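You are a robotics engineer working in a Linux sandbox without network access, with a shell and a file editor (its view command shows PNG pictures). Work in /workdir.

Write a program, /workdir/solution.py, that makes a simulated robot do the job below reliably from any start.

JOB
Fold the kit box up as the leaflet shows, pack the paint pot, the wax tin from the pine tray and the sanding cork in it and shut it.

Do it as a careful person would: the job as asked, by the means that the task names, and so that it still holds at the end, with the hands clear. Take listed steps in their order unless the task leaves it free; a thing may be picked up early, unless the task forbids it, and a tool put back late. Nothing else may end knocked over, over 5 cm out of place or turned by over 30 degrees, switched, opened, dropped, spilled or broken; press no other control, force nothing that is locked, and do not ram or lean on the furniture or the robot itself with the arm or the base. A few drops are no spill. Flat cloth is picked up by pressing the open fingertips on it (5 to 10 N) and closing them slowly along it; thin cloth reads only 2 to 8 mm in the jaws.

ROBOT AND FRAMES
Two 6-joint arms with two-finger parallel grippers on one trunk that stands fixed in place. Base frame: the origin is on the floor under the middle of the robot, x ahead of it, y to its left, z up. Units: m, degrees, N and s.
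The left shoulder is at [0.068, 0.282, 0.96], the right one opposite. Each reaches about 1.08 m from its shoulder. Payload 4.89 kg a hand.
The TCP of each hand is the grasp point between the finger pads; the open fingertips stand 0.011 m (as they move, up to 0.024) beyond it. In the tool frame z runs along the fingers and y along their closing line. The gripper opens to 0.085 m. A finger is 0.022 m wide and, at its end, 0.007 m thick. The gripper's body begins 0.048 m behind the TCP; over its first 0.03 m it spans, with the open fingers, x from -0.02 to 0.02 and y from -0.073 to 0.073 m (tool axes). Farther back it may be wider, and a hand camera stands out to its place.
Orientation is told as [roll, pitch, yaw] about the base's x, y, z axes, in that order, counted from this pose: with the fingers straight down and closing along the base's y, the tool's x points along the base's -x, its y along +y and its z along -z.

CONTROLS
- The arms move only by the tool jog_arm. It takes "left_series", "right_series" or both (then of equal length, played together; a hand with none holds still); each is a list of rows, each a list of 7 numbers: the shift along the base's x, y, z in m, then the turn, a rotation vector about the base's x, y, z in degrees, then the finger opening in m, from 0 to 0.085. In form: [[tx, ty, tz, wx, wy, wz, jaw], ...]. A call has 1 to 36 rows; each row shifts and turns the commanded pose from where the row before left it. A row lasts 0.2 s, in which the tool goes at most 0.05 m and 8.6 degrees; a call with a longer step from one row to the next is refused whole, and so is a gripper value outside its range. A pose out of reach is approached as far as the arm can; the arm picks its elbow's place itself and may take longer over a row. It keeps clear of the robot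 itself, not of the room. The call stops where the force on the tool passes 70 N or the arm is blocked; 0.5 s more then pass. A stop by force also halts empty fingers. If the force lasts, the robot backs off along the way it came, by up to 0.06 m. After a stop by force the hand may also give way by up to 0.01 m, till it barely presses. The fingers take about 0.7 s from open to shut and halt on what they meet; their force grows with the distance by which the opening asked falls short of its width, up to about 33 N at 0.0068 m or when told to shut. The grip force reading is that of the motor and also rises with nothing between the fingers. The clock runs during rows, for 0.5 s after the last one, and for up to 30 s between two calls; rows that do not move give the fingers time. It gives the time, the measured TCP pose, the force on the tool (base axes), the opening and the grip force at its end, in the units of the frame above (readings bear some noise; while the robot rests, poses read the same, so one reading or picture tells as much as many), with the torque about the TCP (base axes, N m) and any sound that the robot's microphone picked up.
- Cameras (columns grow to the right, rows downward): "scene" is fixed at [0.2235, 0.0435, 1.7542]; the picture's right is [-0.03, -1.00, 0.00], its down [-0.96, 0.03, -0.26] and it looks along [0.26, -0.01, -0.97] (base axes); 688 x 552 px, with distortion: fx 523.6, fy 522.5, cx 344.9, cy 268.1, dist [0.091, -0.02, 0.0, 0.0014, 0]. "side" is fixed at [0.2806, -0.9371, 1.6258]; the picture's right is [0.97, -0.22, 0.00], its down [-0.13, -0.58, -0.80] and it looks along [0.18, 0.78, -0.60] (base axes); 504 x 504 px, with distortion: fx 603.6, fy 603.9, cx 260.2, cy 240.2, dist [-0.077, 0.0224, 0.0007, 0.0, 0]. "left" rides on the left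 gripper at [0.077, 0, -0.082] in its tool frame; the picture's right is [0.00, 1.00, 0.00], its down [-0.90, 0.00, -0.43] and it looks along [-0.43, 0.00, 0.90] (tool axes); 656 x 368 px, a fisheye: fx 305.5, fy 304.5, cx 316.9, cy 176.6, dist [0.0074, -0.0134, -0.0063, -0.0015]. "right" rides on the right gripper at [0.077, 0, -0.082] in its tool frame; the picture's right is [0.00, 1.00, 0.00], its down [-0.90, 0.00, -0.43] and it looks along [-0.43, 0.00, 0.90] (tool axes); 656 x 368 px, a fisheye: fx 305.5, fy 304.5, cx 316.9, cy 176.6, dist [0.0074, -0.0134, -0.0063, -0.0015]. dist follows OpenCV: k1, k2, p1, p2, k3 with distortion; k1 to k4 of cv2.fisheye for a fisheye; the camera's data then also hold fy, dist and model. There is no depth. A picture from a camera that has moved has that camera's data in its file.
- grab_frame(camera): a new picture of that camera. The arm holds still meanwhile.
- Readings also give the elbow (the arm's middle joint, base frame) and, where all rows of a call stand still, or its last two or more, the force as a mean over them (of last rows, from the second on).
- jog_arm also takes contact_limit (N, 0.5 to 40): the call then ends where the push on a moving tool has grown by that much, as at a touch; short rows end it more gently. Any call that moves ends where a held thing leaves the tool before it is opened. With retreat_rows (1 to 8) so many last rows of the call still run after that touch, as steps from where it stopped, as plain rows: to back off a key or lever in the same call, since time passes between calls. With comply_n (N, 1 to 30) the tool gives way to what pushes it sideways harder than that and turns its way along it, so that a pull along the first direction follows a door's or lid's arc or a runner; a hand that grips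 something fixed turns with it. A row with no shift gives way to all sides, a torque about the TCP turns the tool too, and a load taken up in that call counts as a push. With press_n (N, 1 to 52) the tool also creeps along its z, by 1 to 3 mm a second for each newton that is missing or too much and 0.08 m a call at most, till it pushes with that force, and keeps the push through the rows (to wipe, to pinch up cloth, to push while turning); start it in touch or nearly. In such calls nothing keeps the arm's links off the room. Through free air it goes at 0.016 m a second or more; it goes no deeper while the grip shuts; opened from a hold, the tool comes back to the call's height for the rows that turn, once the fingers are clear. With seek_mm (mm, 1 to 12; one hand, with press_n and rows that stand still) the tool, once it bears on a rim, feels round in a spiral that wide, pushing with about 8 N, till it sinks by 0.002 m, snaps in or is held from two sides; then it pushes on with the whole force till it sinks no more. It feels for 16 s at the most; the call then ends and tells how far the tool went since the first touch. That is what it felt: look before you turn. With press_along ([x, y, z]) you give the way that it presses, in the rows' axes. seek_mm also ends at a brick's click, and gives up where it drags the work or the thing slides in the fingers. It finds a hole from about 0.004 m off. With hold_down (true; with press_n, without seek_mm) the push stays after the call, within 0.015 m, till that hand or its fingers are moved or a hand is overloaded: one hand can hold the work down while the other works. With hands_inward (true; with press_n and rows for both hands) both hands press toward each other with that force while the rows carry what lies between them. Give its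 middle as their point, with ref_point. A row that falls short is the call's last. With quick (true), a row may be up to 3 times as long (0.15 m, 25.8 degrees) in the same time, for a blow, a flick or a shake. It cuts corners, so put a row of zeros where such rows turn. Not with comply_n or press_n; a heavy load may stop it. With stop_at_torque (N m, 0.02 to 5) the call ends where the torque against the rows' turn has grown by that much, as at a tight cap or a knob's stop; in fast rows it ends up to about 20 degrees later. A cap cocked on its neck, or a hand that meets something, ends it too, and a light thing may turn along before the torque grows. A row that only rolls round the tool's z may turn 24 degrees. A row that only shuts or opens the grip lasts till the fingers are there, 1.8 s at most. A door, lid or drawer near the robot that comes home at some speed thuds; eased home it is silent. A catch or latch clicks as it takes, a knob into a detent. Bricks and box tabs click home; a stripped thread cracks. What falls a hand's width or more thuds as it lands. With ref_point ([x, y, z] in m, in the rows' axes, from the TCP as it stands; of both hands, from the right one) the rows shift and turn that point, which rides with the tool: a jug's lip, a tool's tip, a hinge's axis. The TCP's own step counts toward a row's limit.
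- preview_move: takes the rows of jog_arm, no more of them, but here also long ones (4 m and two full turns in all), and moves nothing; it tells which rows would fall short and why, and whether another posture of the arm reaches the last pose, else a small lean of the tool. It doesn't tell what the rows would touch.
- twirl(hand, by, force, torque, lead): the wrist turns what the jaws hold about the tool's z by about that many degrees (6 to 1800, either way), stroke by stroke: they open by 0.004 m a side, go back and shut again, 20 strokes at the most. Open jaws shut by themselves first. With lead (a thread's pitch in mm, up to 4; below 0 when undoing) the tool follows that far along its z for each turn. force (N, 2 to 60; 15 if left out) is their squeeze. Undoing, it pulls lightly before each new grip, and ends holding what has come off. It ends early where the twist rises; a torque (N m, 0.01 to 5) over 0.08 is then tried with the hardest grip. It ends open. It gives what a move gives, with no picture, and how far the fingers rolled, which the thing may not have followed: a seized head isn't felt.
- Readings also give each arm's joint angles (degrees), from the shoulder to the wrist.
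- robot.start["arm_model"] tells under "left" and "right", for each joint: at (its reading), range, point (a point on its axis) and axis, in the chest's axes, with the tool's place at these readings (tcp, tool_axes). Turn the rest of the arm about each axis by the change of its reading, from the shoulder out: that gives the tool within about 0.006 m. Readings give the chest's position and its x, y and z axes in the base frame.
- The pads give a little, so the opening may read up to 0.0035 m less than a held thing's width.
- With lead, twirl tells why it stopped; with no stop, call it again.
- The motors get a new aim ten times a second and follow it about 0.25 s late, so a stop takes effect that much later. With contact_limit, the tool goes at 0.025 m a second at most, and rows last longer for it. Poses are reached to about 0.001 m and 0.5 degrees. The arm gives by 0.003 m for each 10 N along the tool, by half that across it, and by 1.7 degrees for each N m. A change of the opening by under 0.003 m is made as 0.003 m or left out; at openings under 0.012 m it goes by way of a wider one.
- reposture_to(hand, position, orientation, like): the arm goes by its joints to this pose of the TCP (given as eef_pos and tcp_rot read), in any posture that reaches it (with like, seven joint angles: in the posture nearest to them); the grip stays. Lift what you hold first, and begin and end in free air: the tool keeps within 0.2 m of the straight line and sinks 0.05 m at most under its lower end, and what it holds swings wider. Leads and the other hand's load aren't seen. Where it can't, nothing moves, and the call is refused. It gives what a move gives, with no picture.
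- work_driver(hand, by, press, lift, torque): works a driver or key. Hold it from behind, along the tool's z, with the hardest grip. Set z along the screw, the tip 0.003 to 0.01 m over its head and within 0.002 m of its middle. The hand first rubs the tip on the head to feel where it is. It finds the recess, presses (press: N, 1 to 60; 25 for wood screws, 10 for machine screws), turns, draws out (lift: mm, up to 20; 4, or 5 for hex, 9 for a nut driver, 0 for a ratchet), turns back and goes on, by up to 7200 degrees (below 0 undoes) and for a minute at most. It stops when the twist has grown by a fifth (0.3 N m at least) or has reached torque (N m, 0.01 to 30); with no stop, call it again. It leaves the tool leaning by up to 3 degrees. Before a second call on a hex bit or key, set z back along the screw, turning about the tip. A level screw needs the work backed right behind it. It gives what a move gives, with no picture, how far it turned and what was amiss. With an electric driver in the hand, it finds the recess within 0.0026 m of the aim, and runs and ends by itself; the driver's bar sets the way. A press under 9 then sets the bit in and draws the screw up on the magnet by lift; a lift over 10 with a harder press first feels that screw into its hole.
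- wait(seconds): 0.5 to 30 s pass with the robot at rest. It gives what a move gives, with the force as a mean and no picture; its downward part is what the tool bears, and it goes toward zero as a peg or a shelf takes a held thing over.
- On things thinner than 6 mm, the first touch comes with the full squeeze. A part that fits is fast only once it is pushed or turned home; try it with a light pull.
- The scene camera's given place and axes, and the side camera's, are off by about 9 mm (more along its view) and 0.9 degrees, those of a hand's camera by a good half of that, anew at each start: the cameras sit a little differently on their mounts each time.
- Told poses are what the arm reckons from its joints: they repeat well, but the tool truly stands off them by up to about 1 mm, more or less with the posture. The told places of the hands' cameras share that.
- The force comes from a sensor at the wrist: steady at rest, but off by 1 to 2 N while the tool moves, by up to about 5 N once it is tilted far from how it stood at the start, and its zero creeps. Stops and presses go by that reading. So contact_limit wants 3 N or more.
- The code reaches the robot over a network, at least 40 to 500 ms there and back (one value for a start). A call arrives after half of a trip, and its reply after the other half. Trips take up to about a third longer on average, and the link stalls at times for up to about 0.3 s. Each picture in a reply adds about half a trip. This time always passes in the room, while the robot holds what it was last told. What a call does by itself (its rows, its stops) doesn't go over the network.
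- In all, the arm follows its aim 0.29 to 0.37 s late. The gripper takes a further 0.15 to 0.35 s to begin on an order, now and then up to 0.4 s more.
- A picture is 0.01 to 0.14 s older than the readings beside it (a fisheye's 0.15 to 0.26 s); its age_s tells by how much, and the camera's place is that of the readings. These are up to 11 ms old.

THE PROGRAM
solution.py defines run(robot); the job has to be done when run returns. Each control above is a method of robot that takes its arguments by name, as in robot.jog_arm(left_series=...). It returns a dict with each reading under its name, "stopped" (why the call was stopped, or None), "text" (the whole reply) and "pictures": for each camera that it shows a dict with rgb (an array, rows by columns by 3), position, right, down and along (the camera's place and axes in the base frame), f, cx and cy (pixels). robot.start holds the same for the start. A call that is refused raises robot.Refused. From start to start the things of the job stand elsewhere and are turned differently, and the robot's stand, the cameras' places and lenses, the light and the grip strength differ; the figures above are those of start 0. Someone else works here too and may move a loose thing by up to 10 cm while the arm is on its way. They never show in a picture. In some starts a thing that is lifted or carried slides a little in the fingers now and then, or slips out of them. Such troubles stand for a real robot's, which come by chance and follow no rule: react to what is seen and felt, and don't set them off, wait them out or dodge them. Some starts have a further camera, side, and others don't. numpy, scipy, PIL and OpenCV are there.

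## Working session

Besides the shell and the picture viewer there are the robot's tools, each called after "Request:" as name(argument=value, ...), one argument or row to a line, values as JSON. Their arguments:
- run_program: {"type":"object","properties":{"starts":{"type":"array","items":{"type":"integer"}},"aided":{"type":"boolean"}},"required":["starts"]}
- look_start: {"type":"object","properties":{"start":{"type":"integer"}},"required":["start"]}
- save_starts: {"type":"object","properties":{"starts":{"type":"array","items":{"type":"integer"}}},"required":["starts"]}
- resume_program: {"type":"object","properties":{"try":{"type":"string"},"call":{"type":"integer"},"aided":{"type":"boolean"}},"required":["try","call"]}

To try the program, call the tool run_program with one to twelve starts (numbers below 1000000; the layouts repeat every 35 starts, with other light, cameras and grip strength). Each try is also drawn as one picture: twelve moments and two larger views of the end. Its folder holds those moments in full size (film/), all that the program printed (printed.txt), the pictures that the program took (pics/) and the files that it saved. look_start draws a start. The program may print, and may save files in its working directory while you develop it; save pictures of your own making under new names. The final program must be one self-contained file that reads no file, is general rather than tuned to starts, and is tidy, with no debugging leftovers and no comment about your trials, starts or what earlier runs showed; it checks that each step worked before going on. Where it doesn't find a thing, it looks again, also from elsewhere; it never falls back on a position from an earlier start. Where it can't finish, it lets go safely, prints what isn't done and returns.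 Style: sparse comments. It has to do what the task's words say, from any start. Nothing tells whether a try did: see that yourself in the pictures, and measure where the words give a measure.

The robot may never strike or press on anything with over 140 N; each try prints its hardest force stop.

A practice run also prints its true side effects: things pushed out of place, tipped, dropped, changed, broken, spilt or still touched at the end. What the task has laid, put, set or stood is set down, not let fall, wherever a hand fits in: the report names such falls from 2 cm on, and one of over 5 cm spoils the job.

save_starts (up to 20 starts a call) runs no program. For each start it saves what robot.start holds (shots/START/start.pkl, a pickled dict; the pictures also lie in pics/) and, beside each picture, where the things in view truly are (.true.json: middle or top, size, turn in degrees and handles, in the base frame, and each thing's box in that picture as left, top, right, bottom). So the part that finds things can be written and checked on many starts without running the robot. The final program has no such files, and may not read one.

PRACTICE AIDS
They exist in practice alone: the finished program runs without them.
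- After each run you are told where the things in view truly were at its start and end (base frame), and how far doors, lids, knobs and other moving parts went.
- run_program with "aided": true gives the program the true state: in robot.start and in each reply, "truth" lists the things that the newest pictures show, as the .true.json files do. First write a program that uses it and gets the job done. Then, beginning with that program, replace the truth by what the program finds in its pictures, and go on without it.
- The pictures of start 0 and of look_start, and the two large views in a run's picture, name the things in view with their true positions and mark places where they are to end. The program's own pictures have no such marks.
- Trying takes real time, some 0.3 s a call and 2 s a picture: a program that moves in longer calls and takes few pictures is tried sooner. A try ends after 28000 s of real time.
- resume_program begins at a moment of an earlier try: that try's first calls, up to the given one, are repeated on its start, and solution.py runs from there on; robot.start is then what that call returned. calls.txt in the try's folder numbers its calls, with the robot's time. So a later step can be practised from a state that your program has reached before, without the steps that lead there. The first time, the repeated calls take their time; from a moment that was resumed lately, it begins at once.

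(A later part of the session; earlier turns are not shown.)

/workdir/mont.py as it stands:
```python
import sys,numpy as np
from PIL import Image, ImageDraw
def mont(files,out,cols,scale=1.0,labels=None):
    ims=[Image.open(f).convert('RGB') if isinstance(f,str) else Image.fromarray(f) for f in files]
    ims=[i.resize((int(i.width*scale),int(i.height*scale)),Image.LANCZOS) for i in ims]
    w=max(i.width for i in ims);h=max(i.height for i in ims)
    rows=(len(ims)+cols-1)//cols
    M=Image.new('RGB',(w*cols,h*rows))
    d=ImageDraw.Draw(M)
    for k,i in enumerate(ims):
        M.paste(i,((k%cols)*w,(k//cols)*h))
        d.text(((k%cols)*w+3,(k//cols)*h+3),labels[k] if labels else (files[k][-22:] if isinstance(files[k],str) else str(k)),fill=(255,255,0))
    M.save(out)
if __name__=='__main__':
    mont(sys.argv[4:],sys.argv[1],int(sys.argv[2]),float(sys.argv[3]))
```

```bash
cd /workdir; cat > tru.py <<'E'
import json,glob,pickle,numpy as np
def truth(i):
    T={}
    for f in glob.glob(f'shots/{i}/pics/*.true.json'):
        for t in json.load(open(f))['things']: T[t['name']]=t
    return T
def start(i): return pickle.load(open(f'shots/{i}/start.pkl','rb'))
E
python3 - <<'E'
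from tru import *
names=set()
for i in range(35):
    T=truth(i)
    names|=set(T)
    d=start(i)
    b=T['kit box'];tr=T.get('pine tray',{});lf=T.get('box leaflet',{})
    print(i,'box',b['centre'],b['size'],(b['yaw']+90+180)%360-180,'tray',tr.get('centre'),tr.get('yaw'),'leaf',lf.get('centre'),lf.get('yaw'),'side' in d['pictures'], d['chest position'][2])
print(names)
seen={}
for i in range(35):
    T=truth(i)
    b=T['kit box'];a=np.radians(b['yaw']+90);R=np.array([[np.cos(a),np.sin(a),0],[-np.sin(a),np.cos(a),0],[0,0,1]])
    for n,t in T.items():
        if 'pivot' in t:
            f=lambda p:np.round(R@(np.array(p)-b['centre']),4).tolist()
            seen.setdefault(n,[]).append(np.r_[f(t['centre']),f(t['pivot']),R@t['axis'],t['shut_open'],np.ravel([f(h) for h in t.get('handles',[])])])
        elif 'size' in t: seen.setdefault(n,[]).append(np.array(t['size']))
np.set_printoptions(suppress=True,linewidth=200,precision=4)
for n,v in seen.items():
    v=np.array(v);print(n,len(v),v.mean(0),v.std(0).max())
E
```

```text
0 box [0.409, 0.163, 0.741] [0.167, 0.139, 0.002] 5.0 tray [0.382, -0.087, 0.747] -9.0 leaf [0.912, 0.032, 0.873] -83.0 True 0.9601
1 box [0.366, 0.197, 0.741] [0.167, 0.139, 0.002] 8.0 tray [0.339, -0.141, 0.746] 120.0 leaf [0.867, -0.017, 0.873] -95.0 True 0.9601
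2 box [0.457, 0.196, 0.741] [0.167, 0.139, 0.002] 127.0 tray [0.462, -0.176, 0.746] -86.0 leaf None None True 0.9599
3 box [0.51, 0.127, 0.741] [0.167, 0.139, 0.002] 47.0 tray None None leaf None None True 0.9601
4 box [0.503, 0.168, 0.741] [0.167, 0.139, 0.002] 13.0 tray None None leaf None None True 0.9598
5 box [0.472, 0.185, 0.741] [0.167, 0.139, 0.002] -18.0 tray [0.456, -0.133, 0.746] -46.0 leaf None None True 0.9601
6 box [0.531, 0.136, 0.741] [0.167, 0.139, 0.002] -19.0 tray None None leaf None None True 0.96
7 box [0.443, 0.192, 0.741] [0.167, 0.139, 0.002] 29.0 tray None None leaf None None True 0.9601
8 box [0.46, 0.213, 0.741] [0.167, 0.139, 0.002] -60.0 tray [0.328, -0.132, 0.746] -1.0 leaf None None True 0.9599
9 box [0.531, 0.19, 0.741] [0.167, 0.139, 0.002] 83.0 tray None None leaf None None True 0.9599
10 box [0.445, 0.217, 0.741] [0.167, 0.139, 0.002] 33.0 tray [0.35, -0.074, 0.746] -44.0 leaf None None True 0.96
11 box [0.396, 0.184, 0.741] [0.167, 0.139, 0.002] -33.0 tray [0.37, -0.117, 0.746] -134.0 leaf [0.844, -0.025, 0.873] -89.0 True 0.9599
12 box [0.437, 0.197, 0.741] [0.167, 0.139, 0.002] 22.0 tray [0.406, -0.117, 0.746] 41.0 leaf None None True 0.96
13 box [0.451, 0.09, 0.741] [0.167, 0.139, 0.002] 38.0 tray None None leaf None None True 0.9599
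14 box [0.54, 0.322, 0.741] [0.167, 0.139, 0.002] 67.0 tray [0.488, -0.036, 0.746] -161.0 leaf None None True 0.96
15 box [0.51, 0.248, 0.741] [0.167, 0.139, 0.002] 1.0 tray [0.42, -0.078, 0.746] 17.0 leaf None None True 0.9601
16 box [0.522, 0.166, 0.741] [0.167, 0.139, 0.002] 99.0 tray None None leaf None None True 0.96
17 box [0.491, 0.162, 0.741] [0.167, 0.139, 0.002] 28.0 tray [0.456, -0.112, 0.746] 101.0 leaf None None True 0.9599
18 box [0.385, 0.144, 0.741] [0.167, 0.139, 0.002] 100.0 tray None None leaf None None True 0.9601
19 box [0.409, 0.291, 0.741] [0.167, 0.139, 0.002] 45.0 tray [0.411, -0.12, 0.746] -95.0 leaf [0.892, 0.043, 0.873] -88.0 True 0.9598
20 box [0.472, 0.131, 0.741] [0.167, 0.139, 0.002] 81.0 tray [0.44, -0.124, 0.746] -98.0 leaf None None True 0.96
21 box [0.48, 0.079, 0.741] [0.167, 0.139, 0.002] 33.0 tray [0.458, -0.113, 0.747] -96.0 leaf None None True 0.96
22 box [0.478, 0.219, 0.741] [0.167, 0.139, 0.002] 10.0 tray [0.411, -0.106, 0.746] -112.0 leaf None None True 0.9601
23 box [0.446, 0.189, 0.741] [0.167, 0.139, 0.002] 142.0 tray [0.395, -0.025, 0.746] -102.0 leaf [0.842, 0.036, 0.873] -84.0 True 0.96
24 box [0.463, 0.162, 0.741] [0.167, 0.139, 0.002] 33.0 tray [0.369, -0.126, 0.746] 115.0 leaf [0.864, -0.034, 0.873] -87.0 True 0.96
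25 box [0.474, 0.264, 0.741] [0.167, 0.139, 0.002] 120.0 tray None None leaf [0.853, 0.063, 0.873] -89.0 True 0.9599
26 box [0.441, 0.158, 0.741] [0.167, 0.139, 0.002] 75.0 tray [0.365, -0.116, 0.746] -132.0 leaf [0.878, 0.0, 0.873] -89.0 True 0.9601
27 box [0.487, 0.224, 0.741] [0.167, 0.139, 0.002] -11.0 tray None None leaf None None True 0.96
28 box [0.407, 0.132, 0.741] [0.167, 0.139, 0.002] -29.0 tray [0.432, -0.105, 0.746] 65.0 leaf None None True 0.96
29 box [0.446, 0.186, 0.741] [0.167, 0.139, 0.002] 0.0 tray [0.34, -0.132, 0.746] -24.0 leaf None None True 0.9599
30 box [0.524, 0.286, 0.741] [0.167, 0.139, 0.002] 39.0 tray [0.513, -0.067, 0.746] -110.0 leaf None None True 0.96
31 box [0.441, 0.162, 0.741] [0.167, 0.139, 0.002] 10.0 tray None None leaf None None True 0.96
32 box [0.564, 0.189, 0.741] [0.167, 0.139, 0.002] 103.0 tray [0.46, -0.138, 0.746] 109.0 leaf None None True 0.9599
33 box [0.529, 0.162, 0.741] [0.167, 0.139, 0.002] -36.0 tray [0.46, -0.15, 0.746] 0.0 leaf None None True 0.96
34 box [0.461, 0.175, 0.741] [0.167, 0.139, 0.002] 14.0 tray [0.466, -0.12, 0.746] 111.0 leaf None None True 0.9601
{'kit box front wall', 'kit box wall top', 'yellow t-shirt', 'kit box back wall', 'kit box right side', 'sanding cork', 'kit box lid flap', 'pine tray', 'wax tin', 'kit box right front ear', 'kit box left back ear', 'box leaflet', 'kit box left lid wing', 'kit box inside', 'kit box left front ear', 'kit box', 'kit box lid', 'kit box left side', 'paint pot', 'kit box right lid wing', 'kit box inner wall', 'kit box right back ear'}
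kit box 35 [0.167 0.139 0.002] 1.1102230246251565e-16
paint pot 35 [0.046 0.046 0.025] 2.0816681711721685e-17
kit box inside 35 [0.141 0.106] 4.163336342344337e-17
wax tin 35 [0.052 0.052 0.02 ] 3.469446951953614e-17
sanding cork 35 [0.07  0.045 0.02 ] 1.3877787807814457e-17
kit box left lid wing 27 [ 0.1923  0.1002  0.      0.1891  0.08    0.      1.0006 -0.0006  0.     90.      0.      0.2053  0.1179  0.    ] 0.005090280136940773
kit box lid flap 25 [ 0.2771  0.0001  0.      0.2547 -0.0001  0.     -0.0007 -1.0001  0.     90.      0.      0.2926 -0.0001  0.    ] 0.005130546329977281
kit box lid 32 [ 0.1888 -0.0001  0.      0.1226 -0.0001  0.     -0.0008 -1.0003  0.     90.      0.    ] 0.004750246627910325
kit box left back ear 31 [ 0.0956  0.1096  0.      0.0675  0.1104  0.     -0.0009 -1.0007  0.     90.      0.      0.1173  0.0988  0.    ] 0.004814848957127197
kit box back wall 34 [ 0.0962 -0.0001  0.      0.0696 -0.0001  0.     -0.0007 -1.0004  0.     90.      0.    ] 0.004790492134462983
kit box right lid wing 29 [ 0.1922 -0.1003  0.      0.189  -0.0801  0.     -1.0003  0.0004  0.     90.      0.      0.2052 -0.118   0.    ] 0.005146082103564679
pine tray 24 [0.1   0.24  0.012] 1.3877787807814457e-16
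box leaflet 8 [0.42  0.193 0.265] 5.551115123125783e-17
kit box left side 30 [ 0.0001  0.11    0.      0.0001  0.0834  0.      1.0005 -0.0012  0.     90.      0.    ] 0.0046834725786291075
kit box right back ear 32 [ 0.0955 -0.1098  0.      0.0672 -0.1106  0.     -0.0008 -1.0003  0.     90.      0.      0.1171 -0.1056  0.    ] 0.0048465679614919585
kit box right side 29 [ 0.     -0.1101  0.      0.0001 -0.0836  0.     -1.0006  0.0004  0.     90.      0.    ] 0.004580481548503102
kit box right front ear 14 [-0.0962 -0.11    0.     -0.0671 -0.1106  0.     -0.0014  1.      0.     90.      0.     -0.1191 -0.1058  0.    ] 0.004410879170260381
kit box front wall 20 [-0.0961 -0.0001  0.     -0.0694 -0.      0.     -0.0001  0.9992  0.     90.      0.    ] 0.004926296657796489
kit box wall top 12 [-0.125  -0.      0.     -0.1225 -0.0001  0.     -0.0005  0.9997  0.     90.      0.    ] 0.003799196303913837
kit box inner wall 10 [-0.1535 -0.0003  0.     -0.1273 -0.0003  0.     -0.0004  0.9999  0.     90.      0.     -0.1717 -0.0004  0.    ] 0.0040462023945517156
kit box left front ear 17 [-0.0965  0.1096  0.     -0.0673  0.1106  0.      0.0001  0.9993  0.     90.      0.     -0.1193  0.0988  0.    ] 0.004365276120228004
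```

```bash
cd /workdir; cat > lib.py <<'E'
import numpy as np, cv2, time
from scipy.spatial.transform import Rotation as Rot
R0=np.diag([-1.,1,-1])
def rpy2R(rpy): return Rot.from_euler('xyz',rpy,degrees=True).as_matrix()@R0
def R2rpy(R): return Rot.from_matrix(R@R0.T).as_euler('xyz',degrees=True)
def project(cam,P):
    P=np.asarray(P,float); d=P-cam['position']
    x,y,z=d@cam['right'],d@cam['down'],d@cam['along']
    k=cam['dist']
    if cam['model']=='fisheye':
        r=np.hypot(x,y); th=np.arctan2(r,z); t2=th*th
        s=th*(1+t2*(k[0]+t2*(k[1]+t2*(k[2]+t2*k[3]))))/np.maximum(r,1e-9)
        u,v=x*s,y*s
    else:
        x,y=x/z,y/z; r2=x*x+y*y; s=1+r2*(k[0]+r2*(k[1]+r2*k[4]))
        u=x*s+2*k[2]*x*y+k[3]*(r2+2*x*x); v=y*s+k[2]*(r2+2*y*y)+2*k[3]*x*y
    return np.stack([cam['cx']+cam['f']*u,cam['cy']+cam['fy']*v],-1)
def plane_view(cam,o,ex,ey,w,h,res):
    j,i=np.meshgrid(np.arange(w),np.arange(h))
    P=np.asarray(o)+j[...,None]*res*np.asarray(ex)+i[...,None]*res*np.asarray(ey)
    uv=project(cam,P).astype(np.float32)
    return cv2.remap(cam['rgb'],uv[...,0],uv[...,1],cv2.INTER_CUBIC)
E
cat > solution.py <<'E'
import numpy as np, pickle
from scipy.spatial.transform import Rotation as Rot
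R0=np.diag([-1.,1,-1])
def R2rpy(R): return Rot.from_matrix(R@R0.T).as_euler('xyz',degrees=True)
def rpy2R(rpy): return Rot.from_euler('xyz',rpy,degrees=True).as_matrix()@R0
def run(robot):
    st=robot.start
    pics=[]
    def go(h,p,rpy,jaw=0.085):
        nonlocal st
        p0=np.array(st[h+'_eef_pos']);Ra=rpy2R(st[h+'_tcp_rot']);Rb=rpy2R(rpy)
        w=Rot.from_matrix(Rb@Ra.T).as_rotvec(degrees=True);d=np.array(p)-p0
        n=int(max(np.linalg.norm(d)/0.04,np.linalg.norm(w)/8))+1
        st=robot.jog_arm(**{h+'_series':[list(d/n)+list(w/n)+[jaw]]*n})
        print(st['text'],list(st['pictures']))
    def grab(c):
        r=robot.grab_frame(camera=c); pics.append(r['pictures'][c])
    go('right',[0.66,-0.3,1.05],[0,0,0])
    go('left',[0.66,0.3,1.1],[0,0,0])
    for y in (0.15,0.05,-0.05):
        go('left',[0.80,y,1.0],[0,-30,0]); grab('left')
    for y in (-0.05,0.05,0.15):
        go('left',[0.77,y,0.93],[0,-30,0]); grab('left')
    for x in (0.7,0.6,0.5,0.4,0.3):
        go('left',[x,0.17,0.86],[0,15,0]); grab('left')
    go('left',[0.4,0.17,0.86],[0,0,0],0.0); grab('left');grab('side');grab('scene')
    pickle.dump(pics,open('pics.pkl','wb'))
E
```

```text
(no output)
```

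Request:
run_program(
  starts=[0],
  aided=true,
)

```text
start 0: the program ran to its end; ended at 28 s after 28 calls; force stops 0; side effects: none; picture: runs/003_start0/film.png
truly, at the start (base frame, m): kit box middle [0.409, 0.163, 0.741], turned -85.0 degrees; paint pot middle [0.369, -0.164, 0.757], turned -9.0 degrees; kit box inside top [0.411, 0.163, 0.742], turned -85.0 degrees; wax tin middle [0.382, -0.089, 0.755], turned -9.0 degrees; sanding cork middle [0.394, -0.012, 0.756], turned -9.0 degrees; kit box left lid wing middle [0.592, 0.279, 0.741], turned to 0.0 degrees (shut 90.0, open 0.0); kit box lid flap middle [0.685, 0.186, 0.741], turned to -0.0 degrees (shut 90.0, open 0.0); kit box lid middle [0.597, 0.179, 0.741], turned to 0.0 degrees (shut 90.0, open 0.0); kit box left back ear middle [0.495, 0.28, 0.741], turned to -0.0 degrees (shut 90.0, open 0.0); yellow t-shirt middle [0.939, 0.356, 0.775], its own corners (two of the hem, then the upper outer ends) [[0.963, 0.296, 0.741], [0.916, 0.347, 0.741], [0.95, 0.462, 0.741], [0.978, 0.38, 0.741]], the middle of its top edge [0.96, 0.372, 0.817], 17% lying open; kit box back wall middle [0.505, 0.171, 0.741], turned to -0.0 degrees (shut 90.0, open 0.0); kit box right lid wing middle [0.609, 0.079, 0.741], turned to 0.0 degrees (shut 90.0, open 0.0); pine tray middle [0.382, -0.087, 0.747], turned -9.0 degrees; box leaflet middle [0.912, 0.032, 0.873], turned -83.0 degrees; kit box left side middle [0.4, 0.273, 0.741], turned to 0.0 degrees (shut 90.0, open 0.0); kit box right back ear middle [0.514, 0.062, 0.741], turned to 0.0 degrees (shut 90.0, open 0.0)
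truly, at the end (base frame, m): kit box middle [0.409, 0.163, 0.741], turned -85.0 degrees; paint pot middle [0.369, -0.164, 0.757], turned -9.0 degrees; kit box inside top [0.411, 0.163, 0.742], turned -85.0 degrees; wax tin middle [0.382, -0.089, 0.755], turned -9.0 degrees; sanding cork middle [0.394, -0.012, 0.756], turned -9.0 degrees; kit box front wall middle [0.313, 0.155, 0.741], turned to -0.0 degrees (shut 90.0, open 0.0); kit box left side middle [0.4, 0.273, 0.741], turned to 0.0 degrees (shut 90.0, open 0.0); kit box back wall middle [0.505, 0.171, 0.741], turned to -0.0 degrees (shut 90.0, open 0.0); kit box wall top middle [0.285, 0.152, 0.741], turned to -0.0 degrees (shut 90.0, open 0.0); kit box right side middle [0.419, 0.053, 0.741], turned to -0.2 degrees (shut 90.0, open 0.0); kit box left front ear middle [0.304, 0.264, 0.741], turned to 0.0 degrees (shut 90.0, open 0.0); kit box left back ear middle [0.495, 0.28, 0.741], turned to -0.0 degrees (shut 90.0, open 0.0); kit box inner wall middle [0.256, 0.15, 0.741], turned to -0.0 degrees (shut 90.0, open 0.0); kit box right front ear middle [0.322, 0.045, 0.741], turned to 0.0 degrees (shut 90.0, open 0.0); kit box right back ear middle [0.514, 0.062, 0.741], turned to 0.0 degrees (shut 90.0, open 0.0); kit box lid middle [0.597, 0.179, 0.741], turned to 0.0 degrees (shut 90.0, open 0.0)
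truly, parts that move: kit box left lid wing turns from 90 (shut) to 0 (open) degrees: 0 at the start, 0 to 0 on the way, 0 at the end; kit box lid flap turns from 90 (shut) to 0 (open) degrees: -0 at the start, -0 to -0 on the way, -0 at the end; kit box lid turns from 90 (shut) to 0 (open) degrees: 0 at the start, 0 to 0 on the way, 0 at the end; kit box left back ear turns from 90 (shut) to 0 (open) degrees: -0 at the start, -0 to -0 on the way, -0 at the end; kit box back wall turns from 90 (shut) to 0 (open) degrees: -0 at the start, -0 to -0 on the way, -0 at the end; kit box right lid wing turns from 90 (shut) to 0 (open) degrees: 0 at the start, 0 to 0 on the way, 0 at the end; kit box left side turns from 90 (shut) to 0 (open) degrees: 0 at the start, 0 to 0 on the way, 0 at the end; kit box right back ear turns from 90 (shut) to 0 (open) degrees: 0 at the start, 0 to 0 on the way, 0 at the end
.3699]
left joints allow a turn about the tool's z of: [180.0, -160.0]
chest position: [0.0001, -0.0001, 0.9601]
chest axes: [[1.0, 0.0001, 0.0], [-0.0001, 1.0, 0.0], [0.0, 0.0, 1.0]] []
time_s: 22.6
left_eef_pos: [0.3998, 0.1701, 0.8604]
left_tcp_rot: [0.1, 15.0, -0.1]
left_contact_force: [0.5, -0.1, -0.2]
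left_ft_torque: [0.0, 0.09, -0.02]
left_opening: 0.0853
left_gripper_force: 0.0
left_joint angles: [15.4, 8.8, 0.0, 122.9, 117.2, 86.1, 14.8]
left_elbow: [0.121, 0.396, 1.3799]
right_eef_pos: [0.6599, -0.2997, 1.0502]
right_tcp_rot: [0.0, 0.0, 0.0]
right_contact_force: [0.4, 0.3, -0.2]
right_ft_torque: [-0.04, 0.06, 0.01]
right_opening: 0.0853
right_gripper_force: 0.1
right_joint angles: [-1.3, 15.4, 0.0, 86.1, 101.4, 90.0, -1.3]
right_elbow: [0.173, -0.4161, 1.3699]
left joints allow a turn about the tool's z of: [190.0, -160.0]
chest position: [0.0001, -0.0001, 0.9601]
chest axes: [[1.0, 0.0001, 0.0], [-0.0001, 1.0, 0.0], [0.0, 0.0, 1.0]] []
time_s: 24.5
left_eef_pos: [0.2996, 0.1698, 0.8603]
left_tcp_rot: [0.1, 15.0, -0.1]
left_contact_force: [0.3, -0.2, -0.2]
left_ft_torque: [0.02, 0.06, -0.04]
left_opening: 0.0853
left_gripper_force: 0.1
left_joint angles: [19.7, -2.1, 0.0, 134.9, 118.6, 85.1, 19.0]
left_elbow: [0.0429, 0.419, 1.385]
right_eef_pos: [0.6599, -0.2996, 1.0502]
right_tcp_rot: [0.0, 0.0, 0.0]
right_contact_force: [0.1, 0.1, -0.4]
right_ft_torque: [-0.01, 0.02, 0.0]
right_opening: 0.0853
right_gripper_force: 0.1
right_joint angles: [-1.3, 15.4, 0.0, 86.1, 101.4, 90.0, -1.3]
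right_elbow: [0.173, -0.4161, 1.3699]
left joints allow a turn about the tool's z of: [190.0, -150.0]
chest position: [0.0001, -0.0001, 0.9601]
chest axes: [[1.0, 0.0001, 0.0], [-0.0001, 1.0, 0.0], [0.0, 0.0, 1.0]] []
time_s: 27.0
left_eef_pos: [0.4002, 0.1709, 0.8603]
left_tcp_rot: [-0.3, 0.3, -0.2]
left_contact_force: [-0.1, 0.2, 0.3]
left_ft_torque: [-0.03, -0.02, 0.0]
left_opening: 0.0
left_gripper_force: 19.3
left_joint angles: [17.4, 3.7, 0.0, 132.2, 135.7, 89.6, 17.2]
left_elbow: [0.084, 0.405, 1.384]
right_eef_pos: [0.6599, -0.2998, 1.0502]
right_tcp_rot: [0.0, 0.0, 0.0]
right_contact_force: [0.2, 0.2, -0.4]
right_ft_torque: [-0.02, 0.03, 0.01]
right_opening: 0.0853
right_gripper_force: 0.1
right_joint angles: [-1.3, 15.4, 0.0, 86.1, 101.5, 90.0, -1.3]
right_elbow: [0.173, -0.4161, 1.3699]
left joints allow a turn about the tool's z of: [190.0, -150.0]
chest position: [0.0001, -0.0001, 0.9601]
chest axes: [[1.0, 0.0, 0.0], [0.0, 1.0, 0.0], [0.0, 0.0, 1.0]] []
```

```bash
cd /workdir; ls runs/003_start0 runs/003_start0/pics; python3 - <<'E'
import pickle
from mont import *
P=pickle.load(open('runs/003_start0/pics.pkl','rb'))
mont([p['rgb'][::-1,::-1].copy() for p in P[:6]],'a.png',3,1)
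mont([p['rgb'][::-1,::-1].copy() for p in P[6:12]],'b.png',3,1)
E
```

```text
runs/003_start0:
calls.txt
film
film.png
pics
pics.pkl
printed.txt
solution.py

runs/003_start0/pics:
000_left.json
000_left.png
000_right.json
000_right.png
000_scene.json
000_scene.png
000_side.json
000_side.png
004_left.json
004_left.png
007_left.json
007_left.png
009_left.json
009_left.png
012_left.json
012_left.png
014_left.json
014_left.png
016_left.json
016_left.png
019_left.json
019_left.png
021_left.json
021_left.png
023_left.json
023_left.png
026_left.json
026_left.png
028_left.json
028_left.png
030_left.json
030_left.png
031_side.json
031_side.png
033_scene.json
033_scene.png
```

View /workdir/a.png

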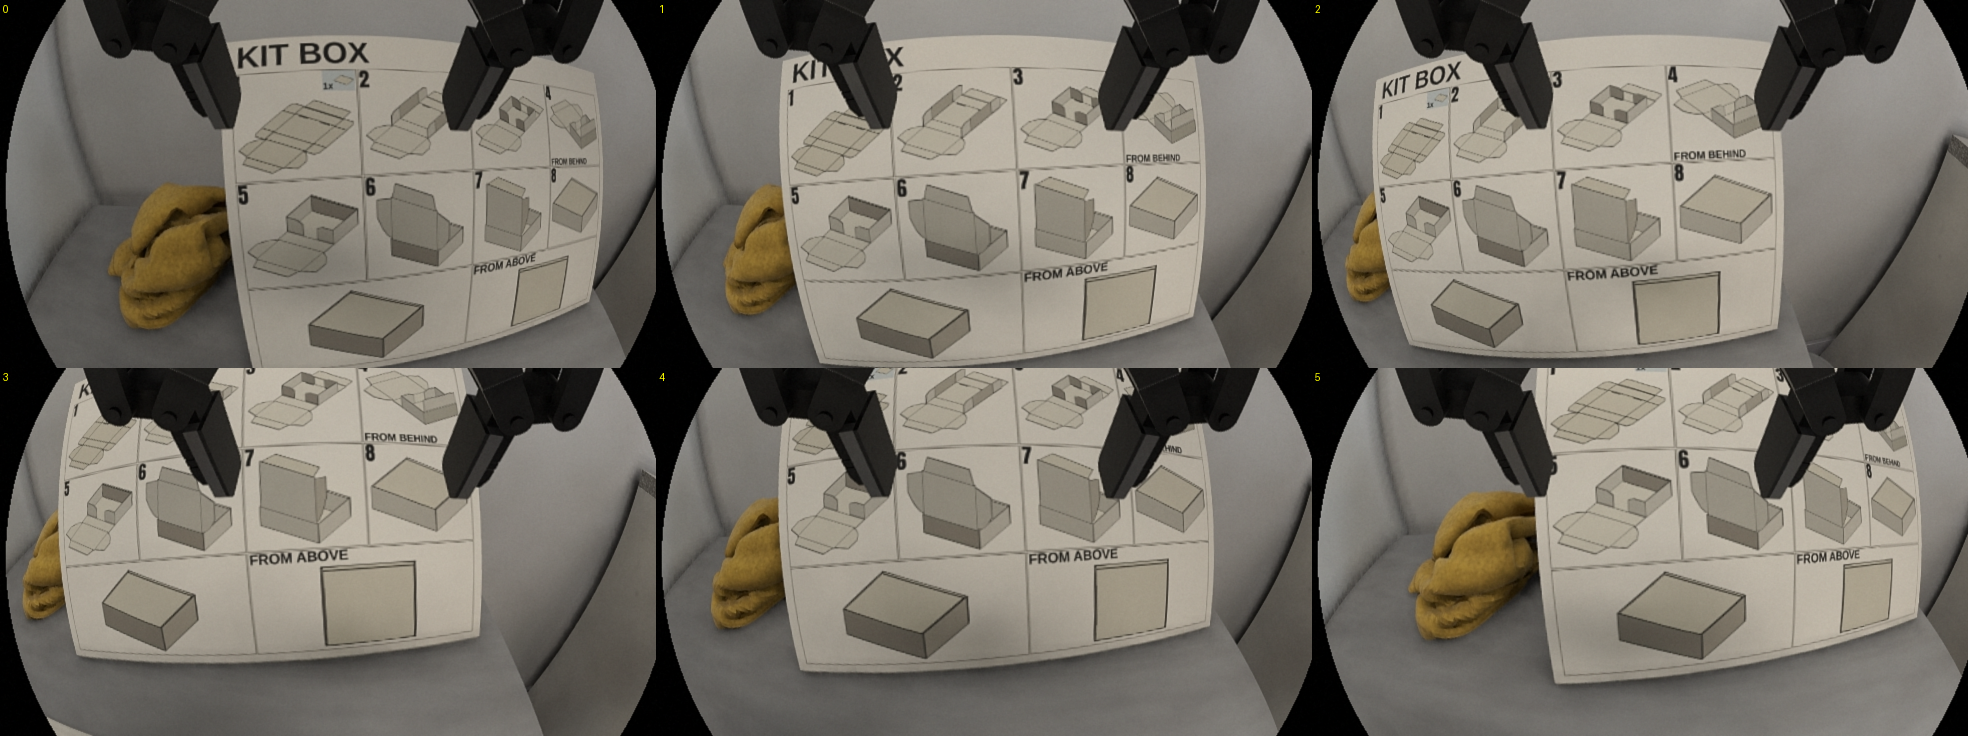

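View /workdir/b.png

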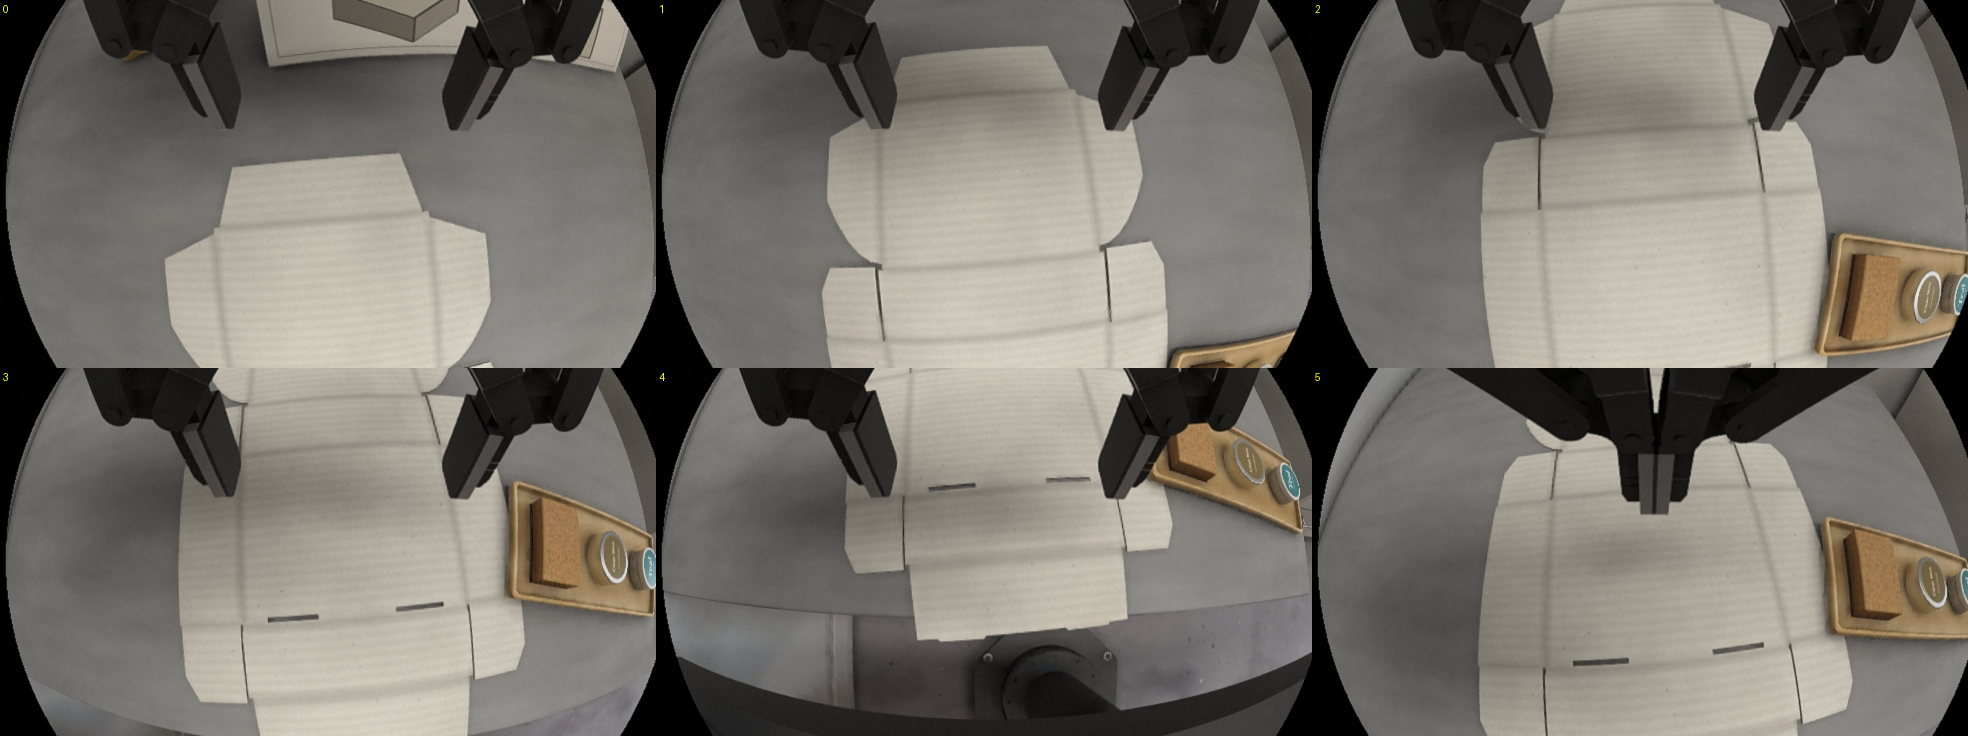

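```bash
cd /workdir; python3 - <<'E'
import pickle,cv2
from mont import *
P=pickle.load(open('runs/003_start0/pics.pkl','rb'))
I=[p['rgb'][::-1,::-1].copy() for p in P[:6]]
def c(k,x0,y0,x1,y1): return cv2.resize(I[k][y0:y1,x0:x1],(600,int(600*(y1-y0)/(x1-x0))),interpolation=cv2.INTER_CUBIC)
mont([c(0,232,70,362,180),c(1,232,65,362,175),c(2,232,60,362,170),c(2,350,60,480,170),c(5,232,75,362,195),c(4,232,75,362,195),c(3,240,75,370,195),c(2,350,155,480,265),c(3,300,180,440,290)],'a.png',3,1)
E
```

```text
(no output)
```

View /workdir/a.png

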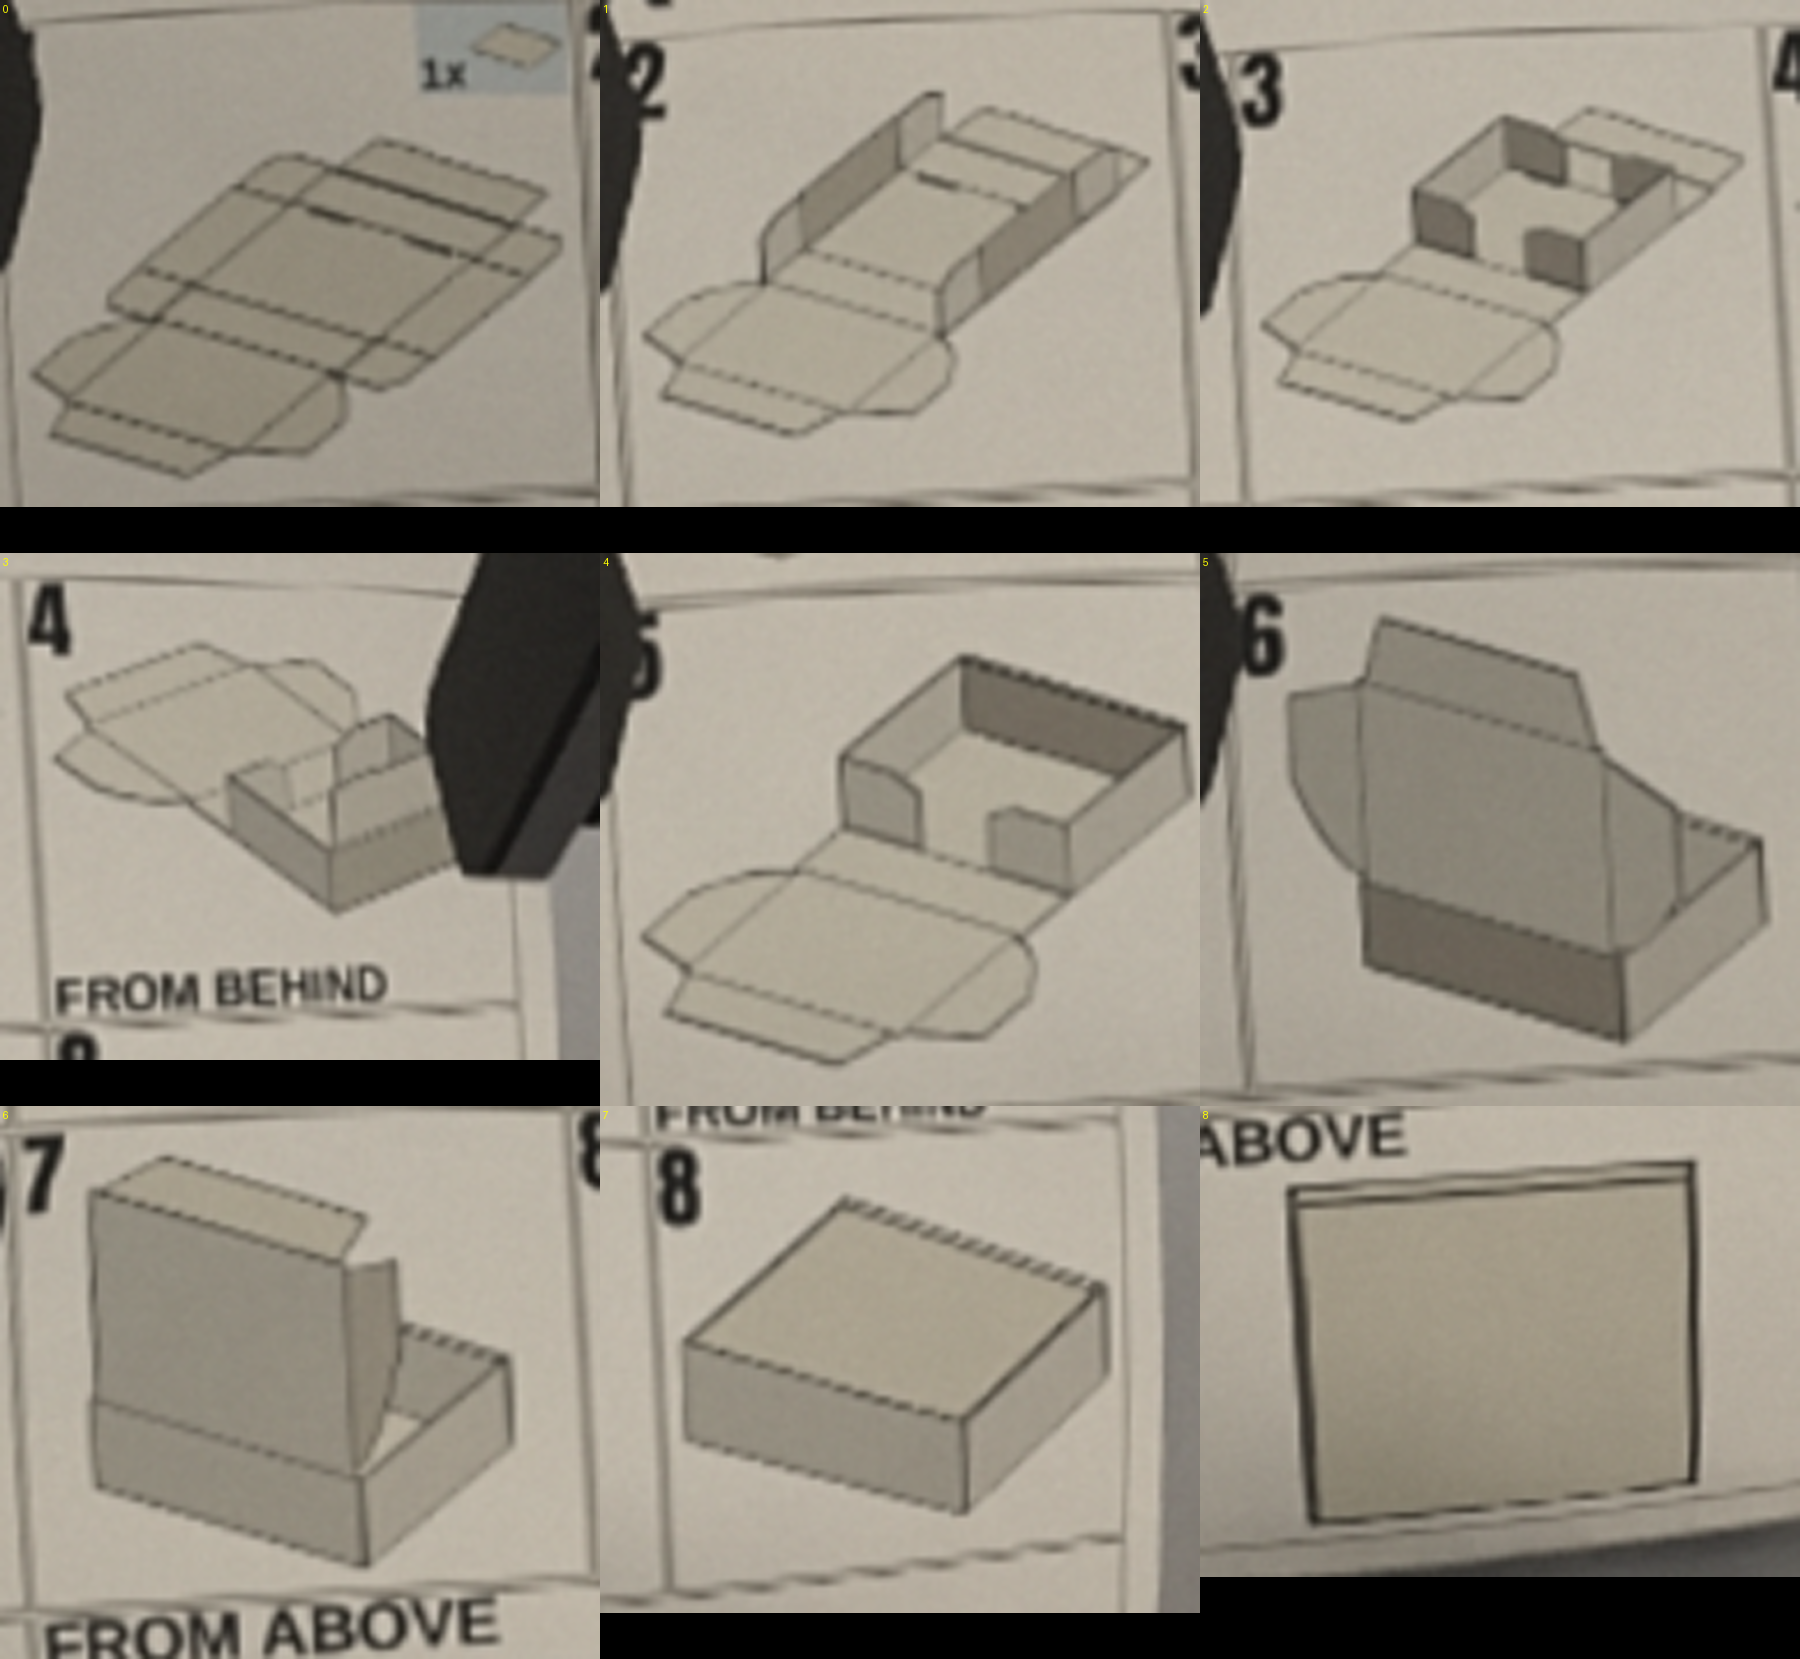

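```bash
cd /workdir; python3 - <<'E'
import pickle,cv2
from lib import *
from mont import *
P=pickle.load(open('runs/003_start0/pics.pkl','rb'))
a=np.radians(4.8);ex=np.array([np.cos(a),np.sin(a),0]);ey=np.array([-np.sin(a),np.cos(a),0]);c=np.array([0.409,0.163,0.742])
out=[]
for k,(u0,u1) in zip((7,8,9,10),((0.12,0.32),(0.03,0.23),(-0.1,0.1),(-0.2,0.0))):
    im=plane_view(P[k],c+u1*ex+0.16*ey,-ey,-ex,960,600,1/3000).copy()
    for v in np.arange(-0.16,0.161,0.02):
        x=int(round((0.16-v)*3000)); cv2.line(im,(x,0),(x,8),(255,0,0),1); cv2.putText(im,'%d'%round(v*1000),(x-12,20),0,0.35,(255,0,0))
    for u in np.arange(u0,u1+1e-6,0.01):
        y=int(round((u1-u)*3000)); cv2.line(im,(0,y),(8,y),(255,0,0),1); cv2.putText(im,'%d'%round(u*1000),(10,y+4),0,0.35,(255,0,0))
    for v in np.arange(-0.16,0.161,0.02):
        for u in np.arange(u0,u1+1e-6,0.01):
            im[min(599,int(round((u1-u)*3000))),min(959,int(round((0.16-v)*3000)))]=(255,0,0)
    out.append(im)
mont(out,'a.png',2,1)
E
```

```text
(no output)
```

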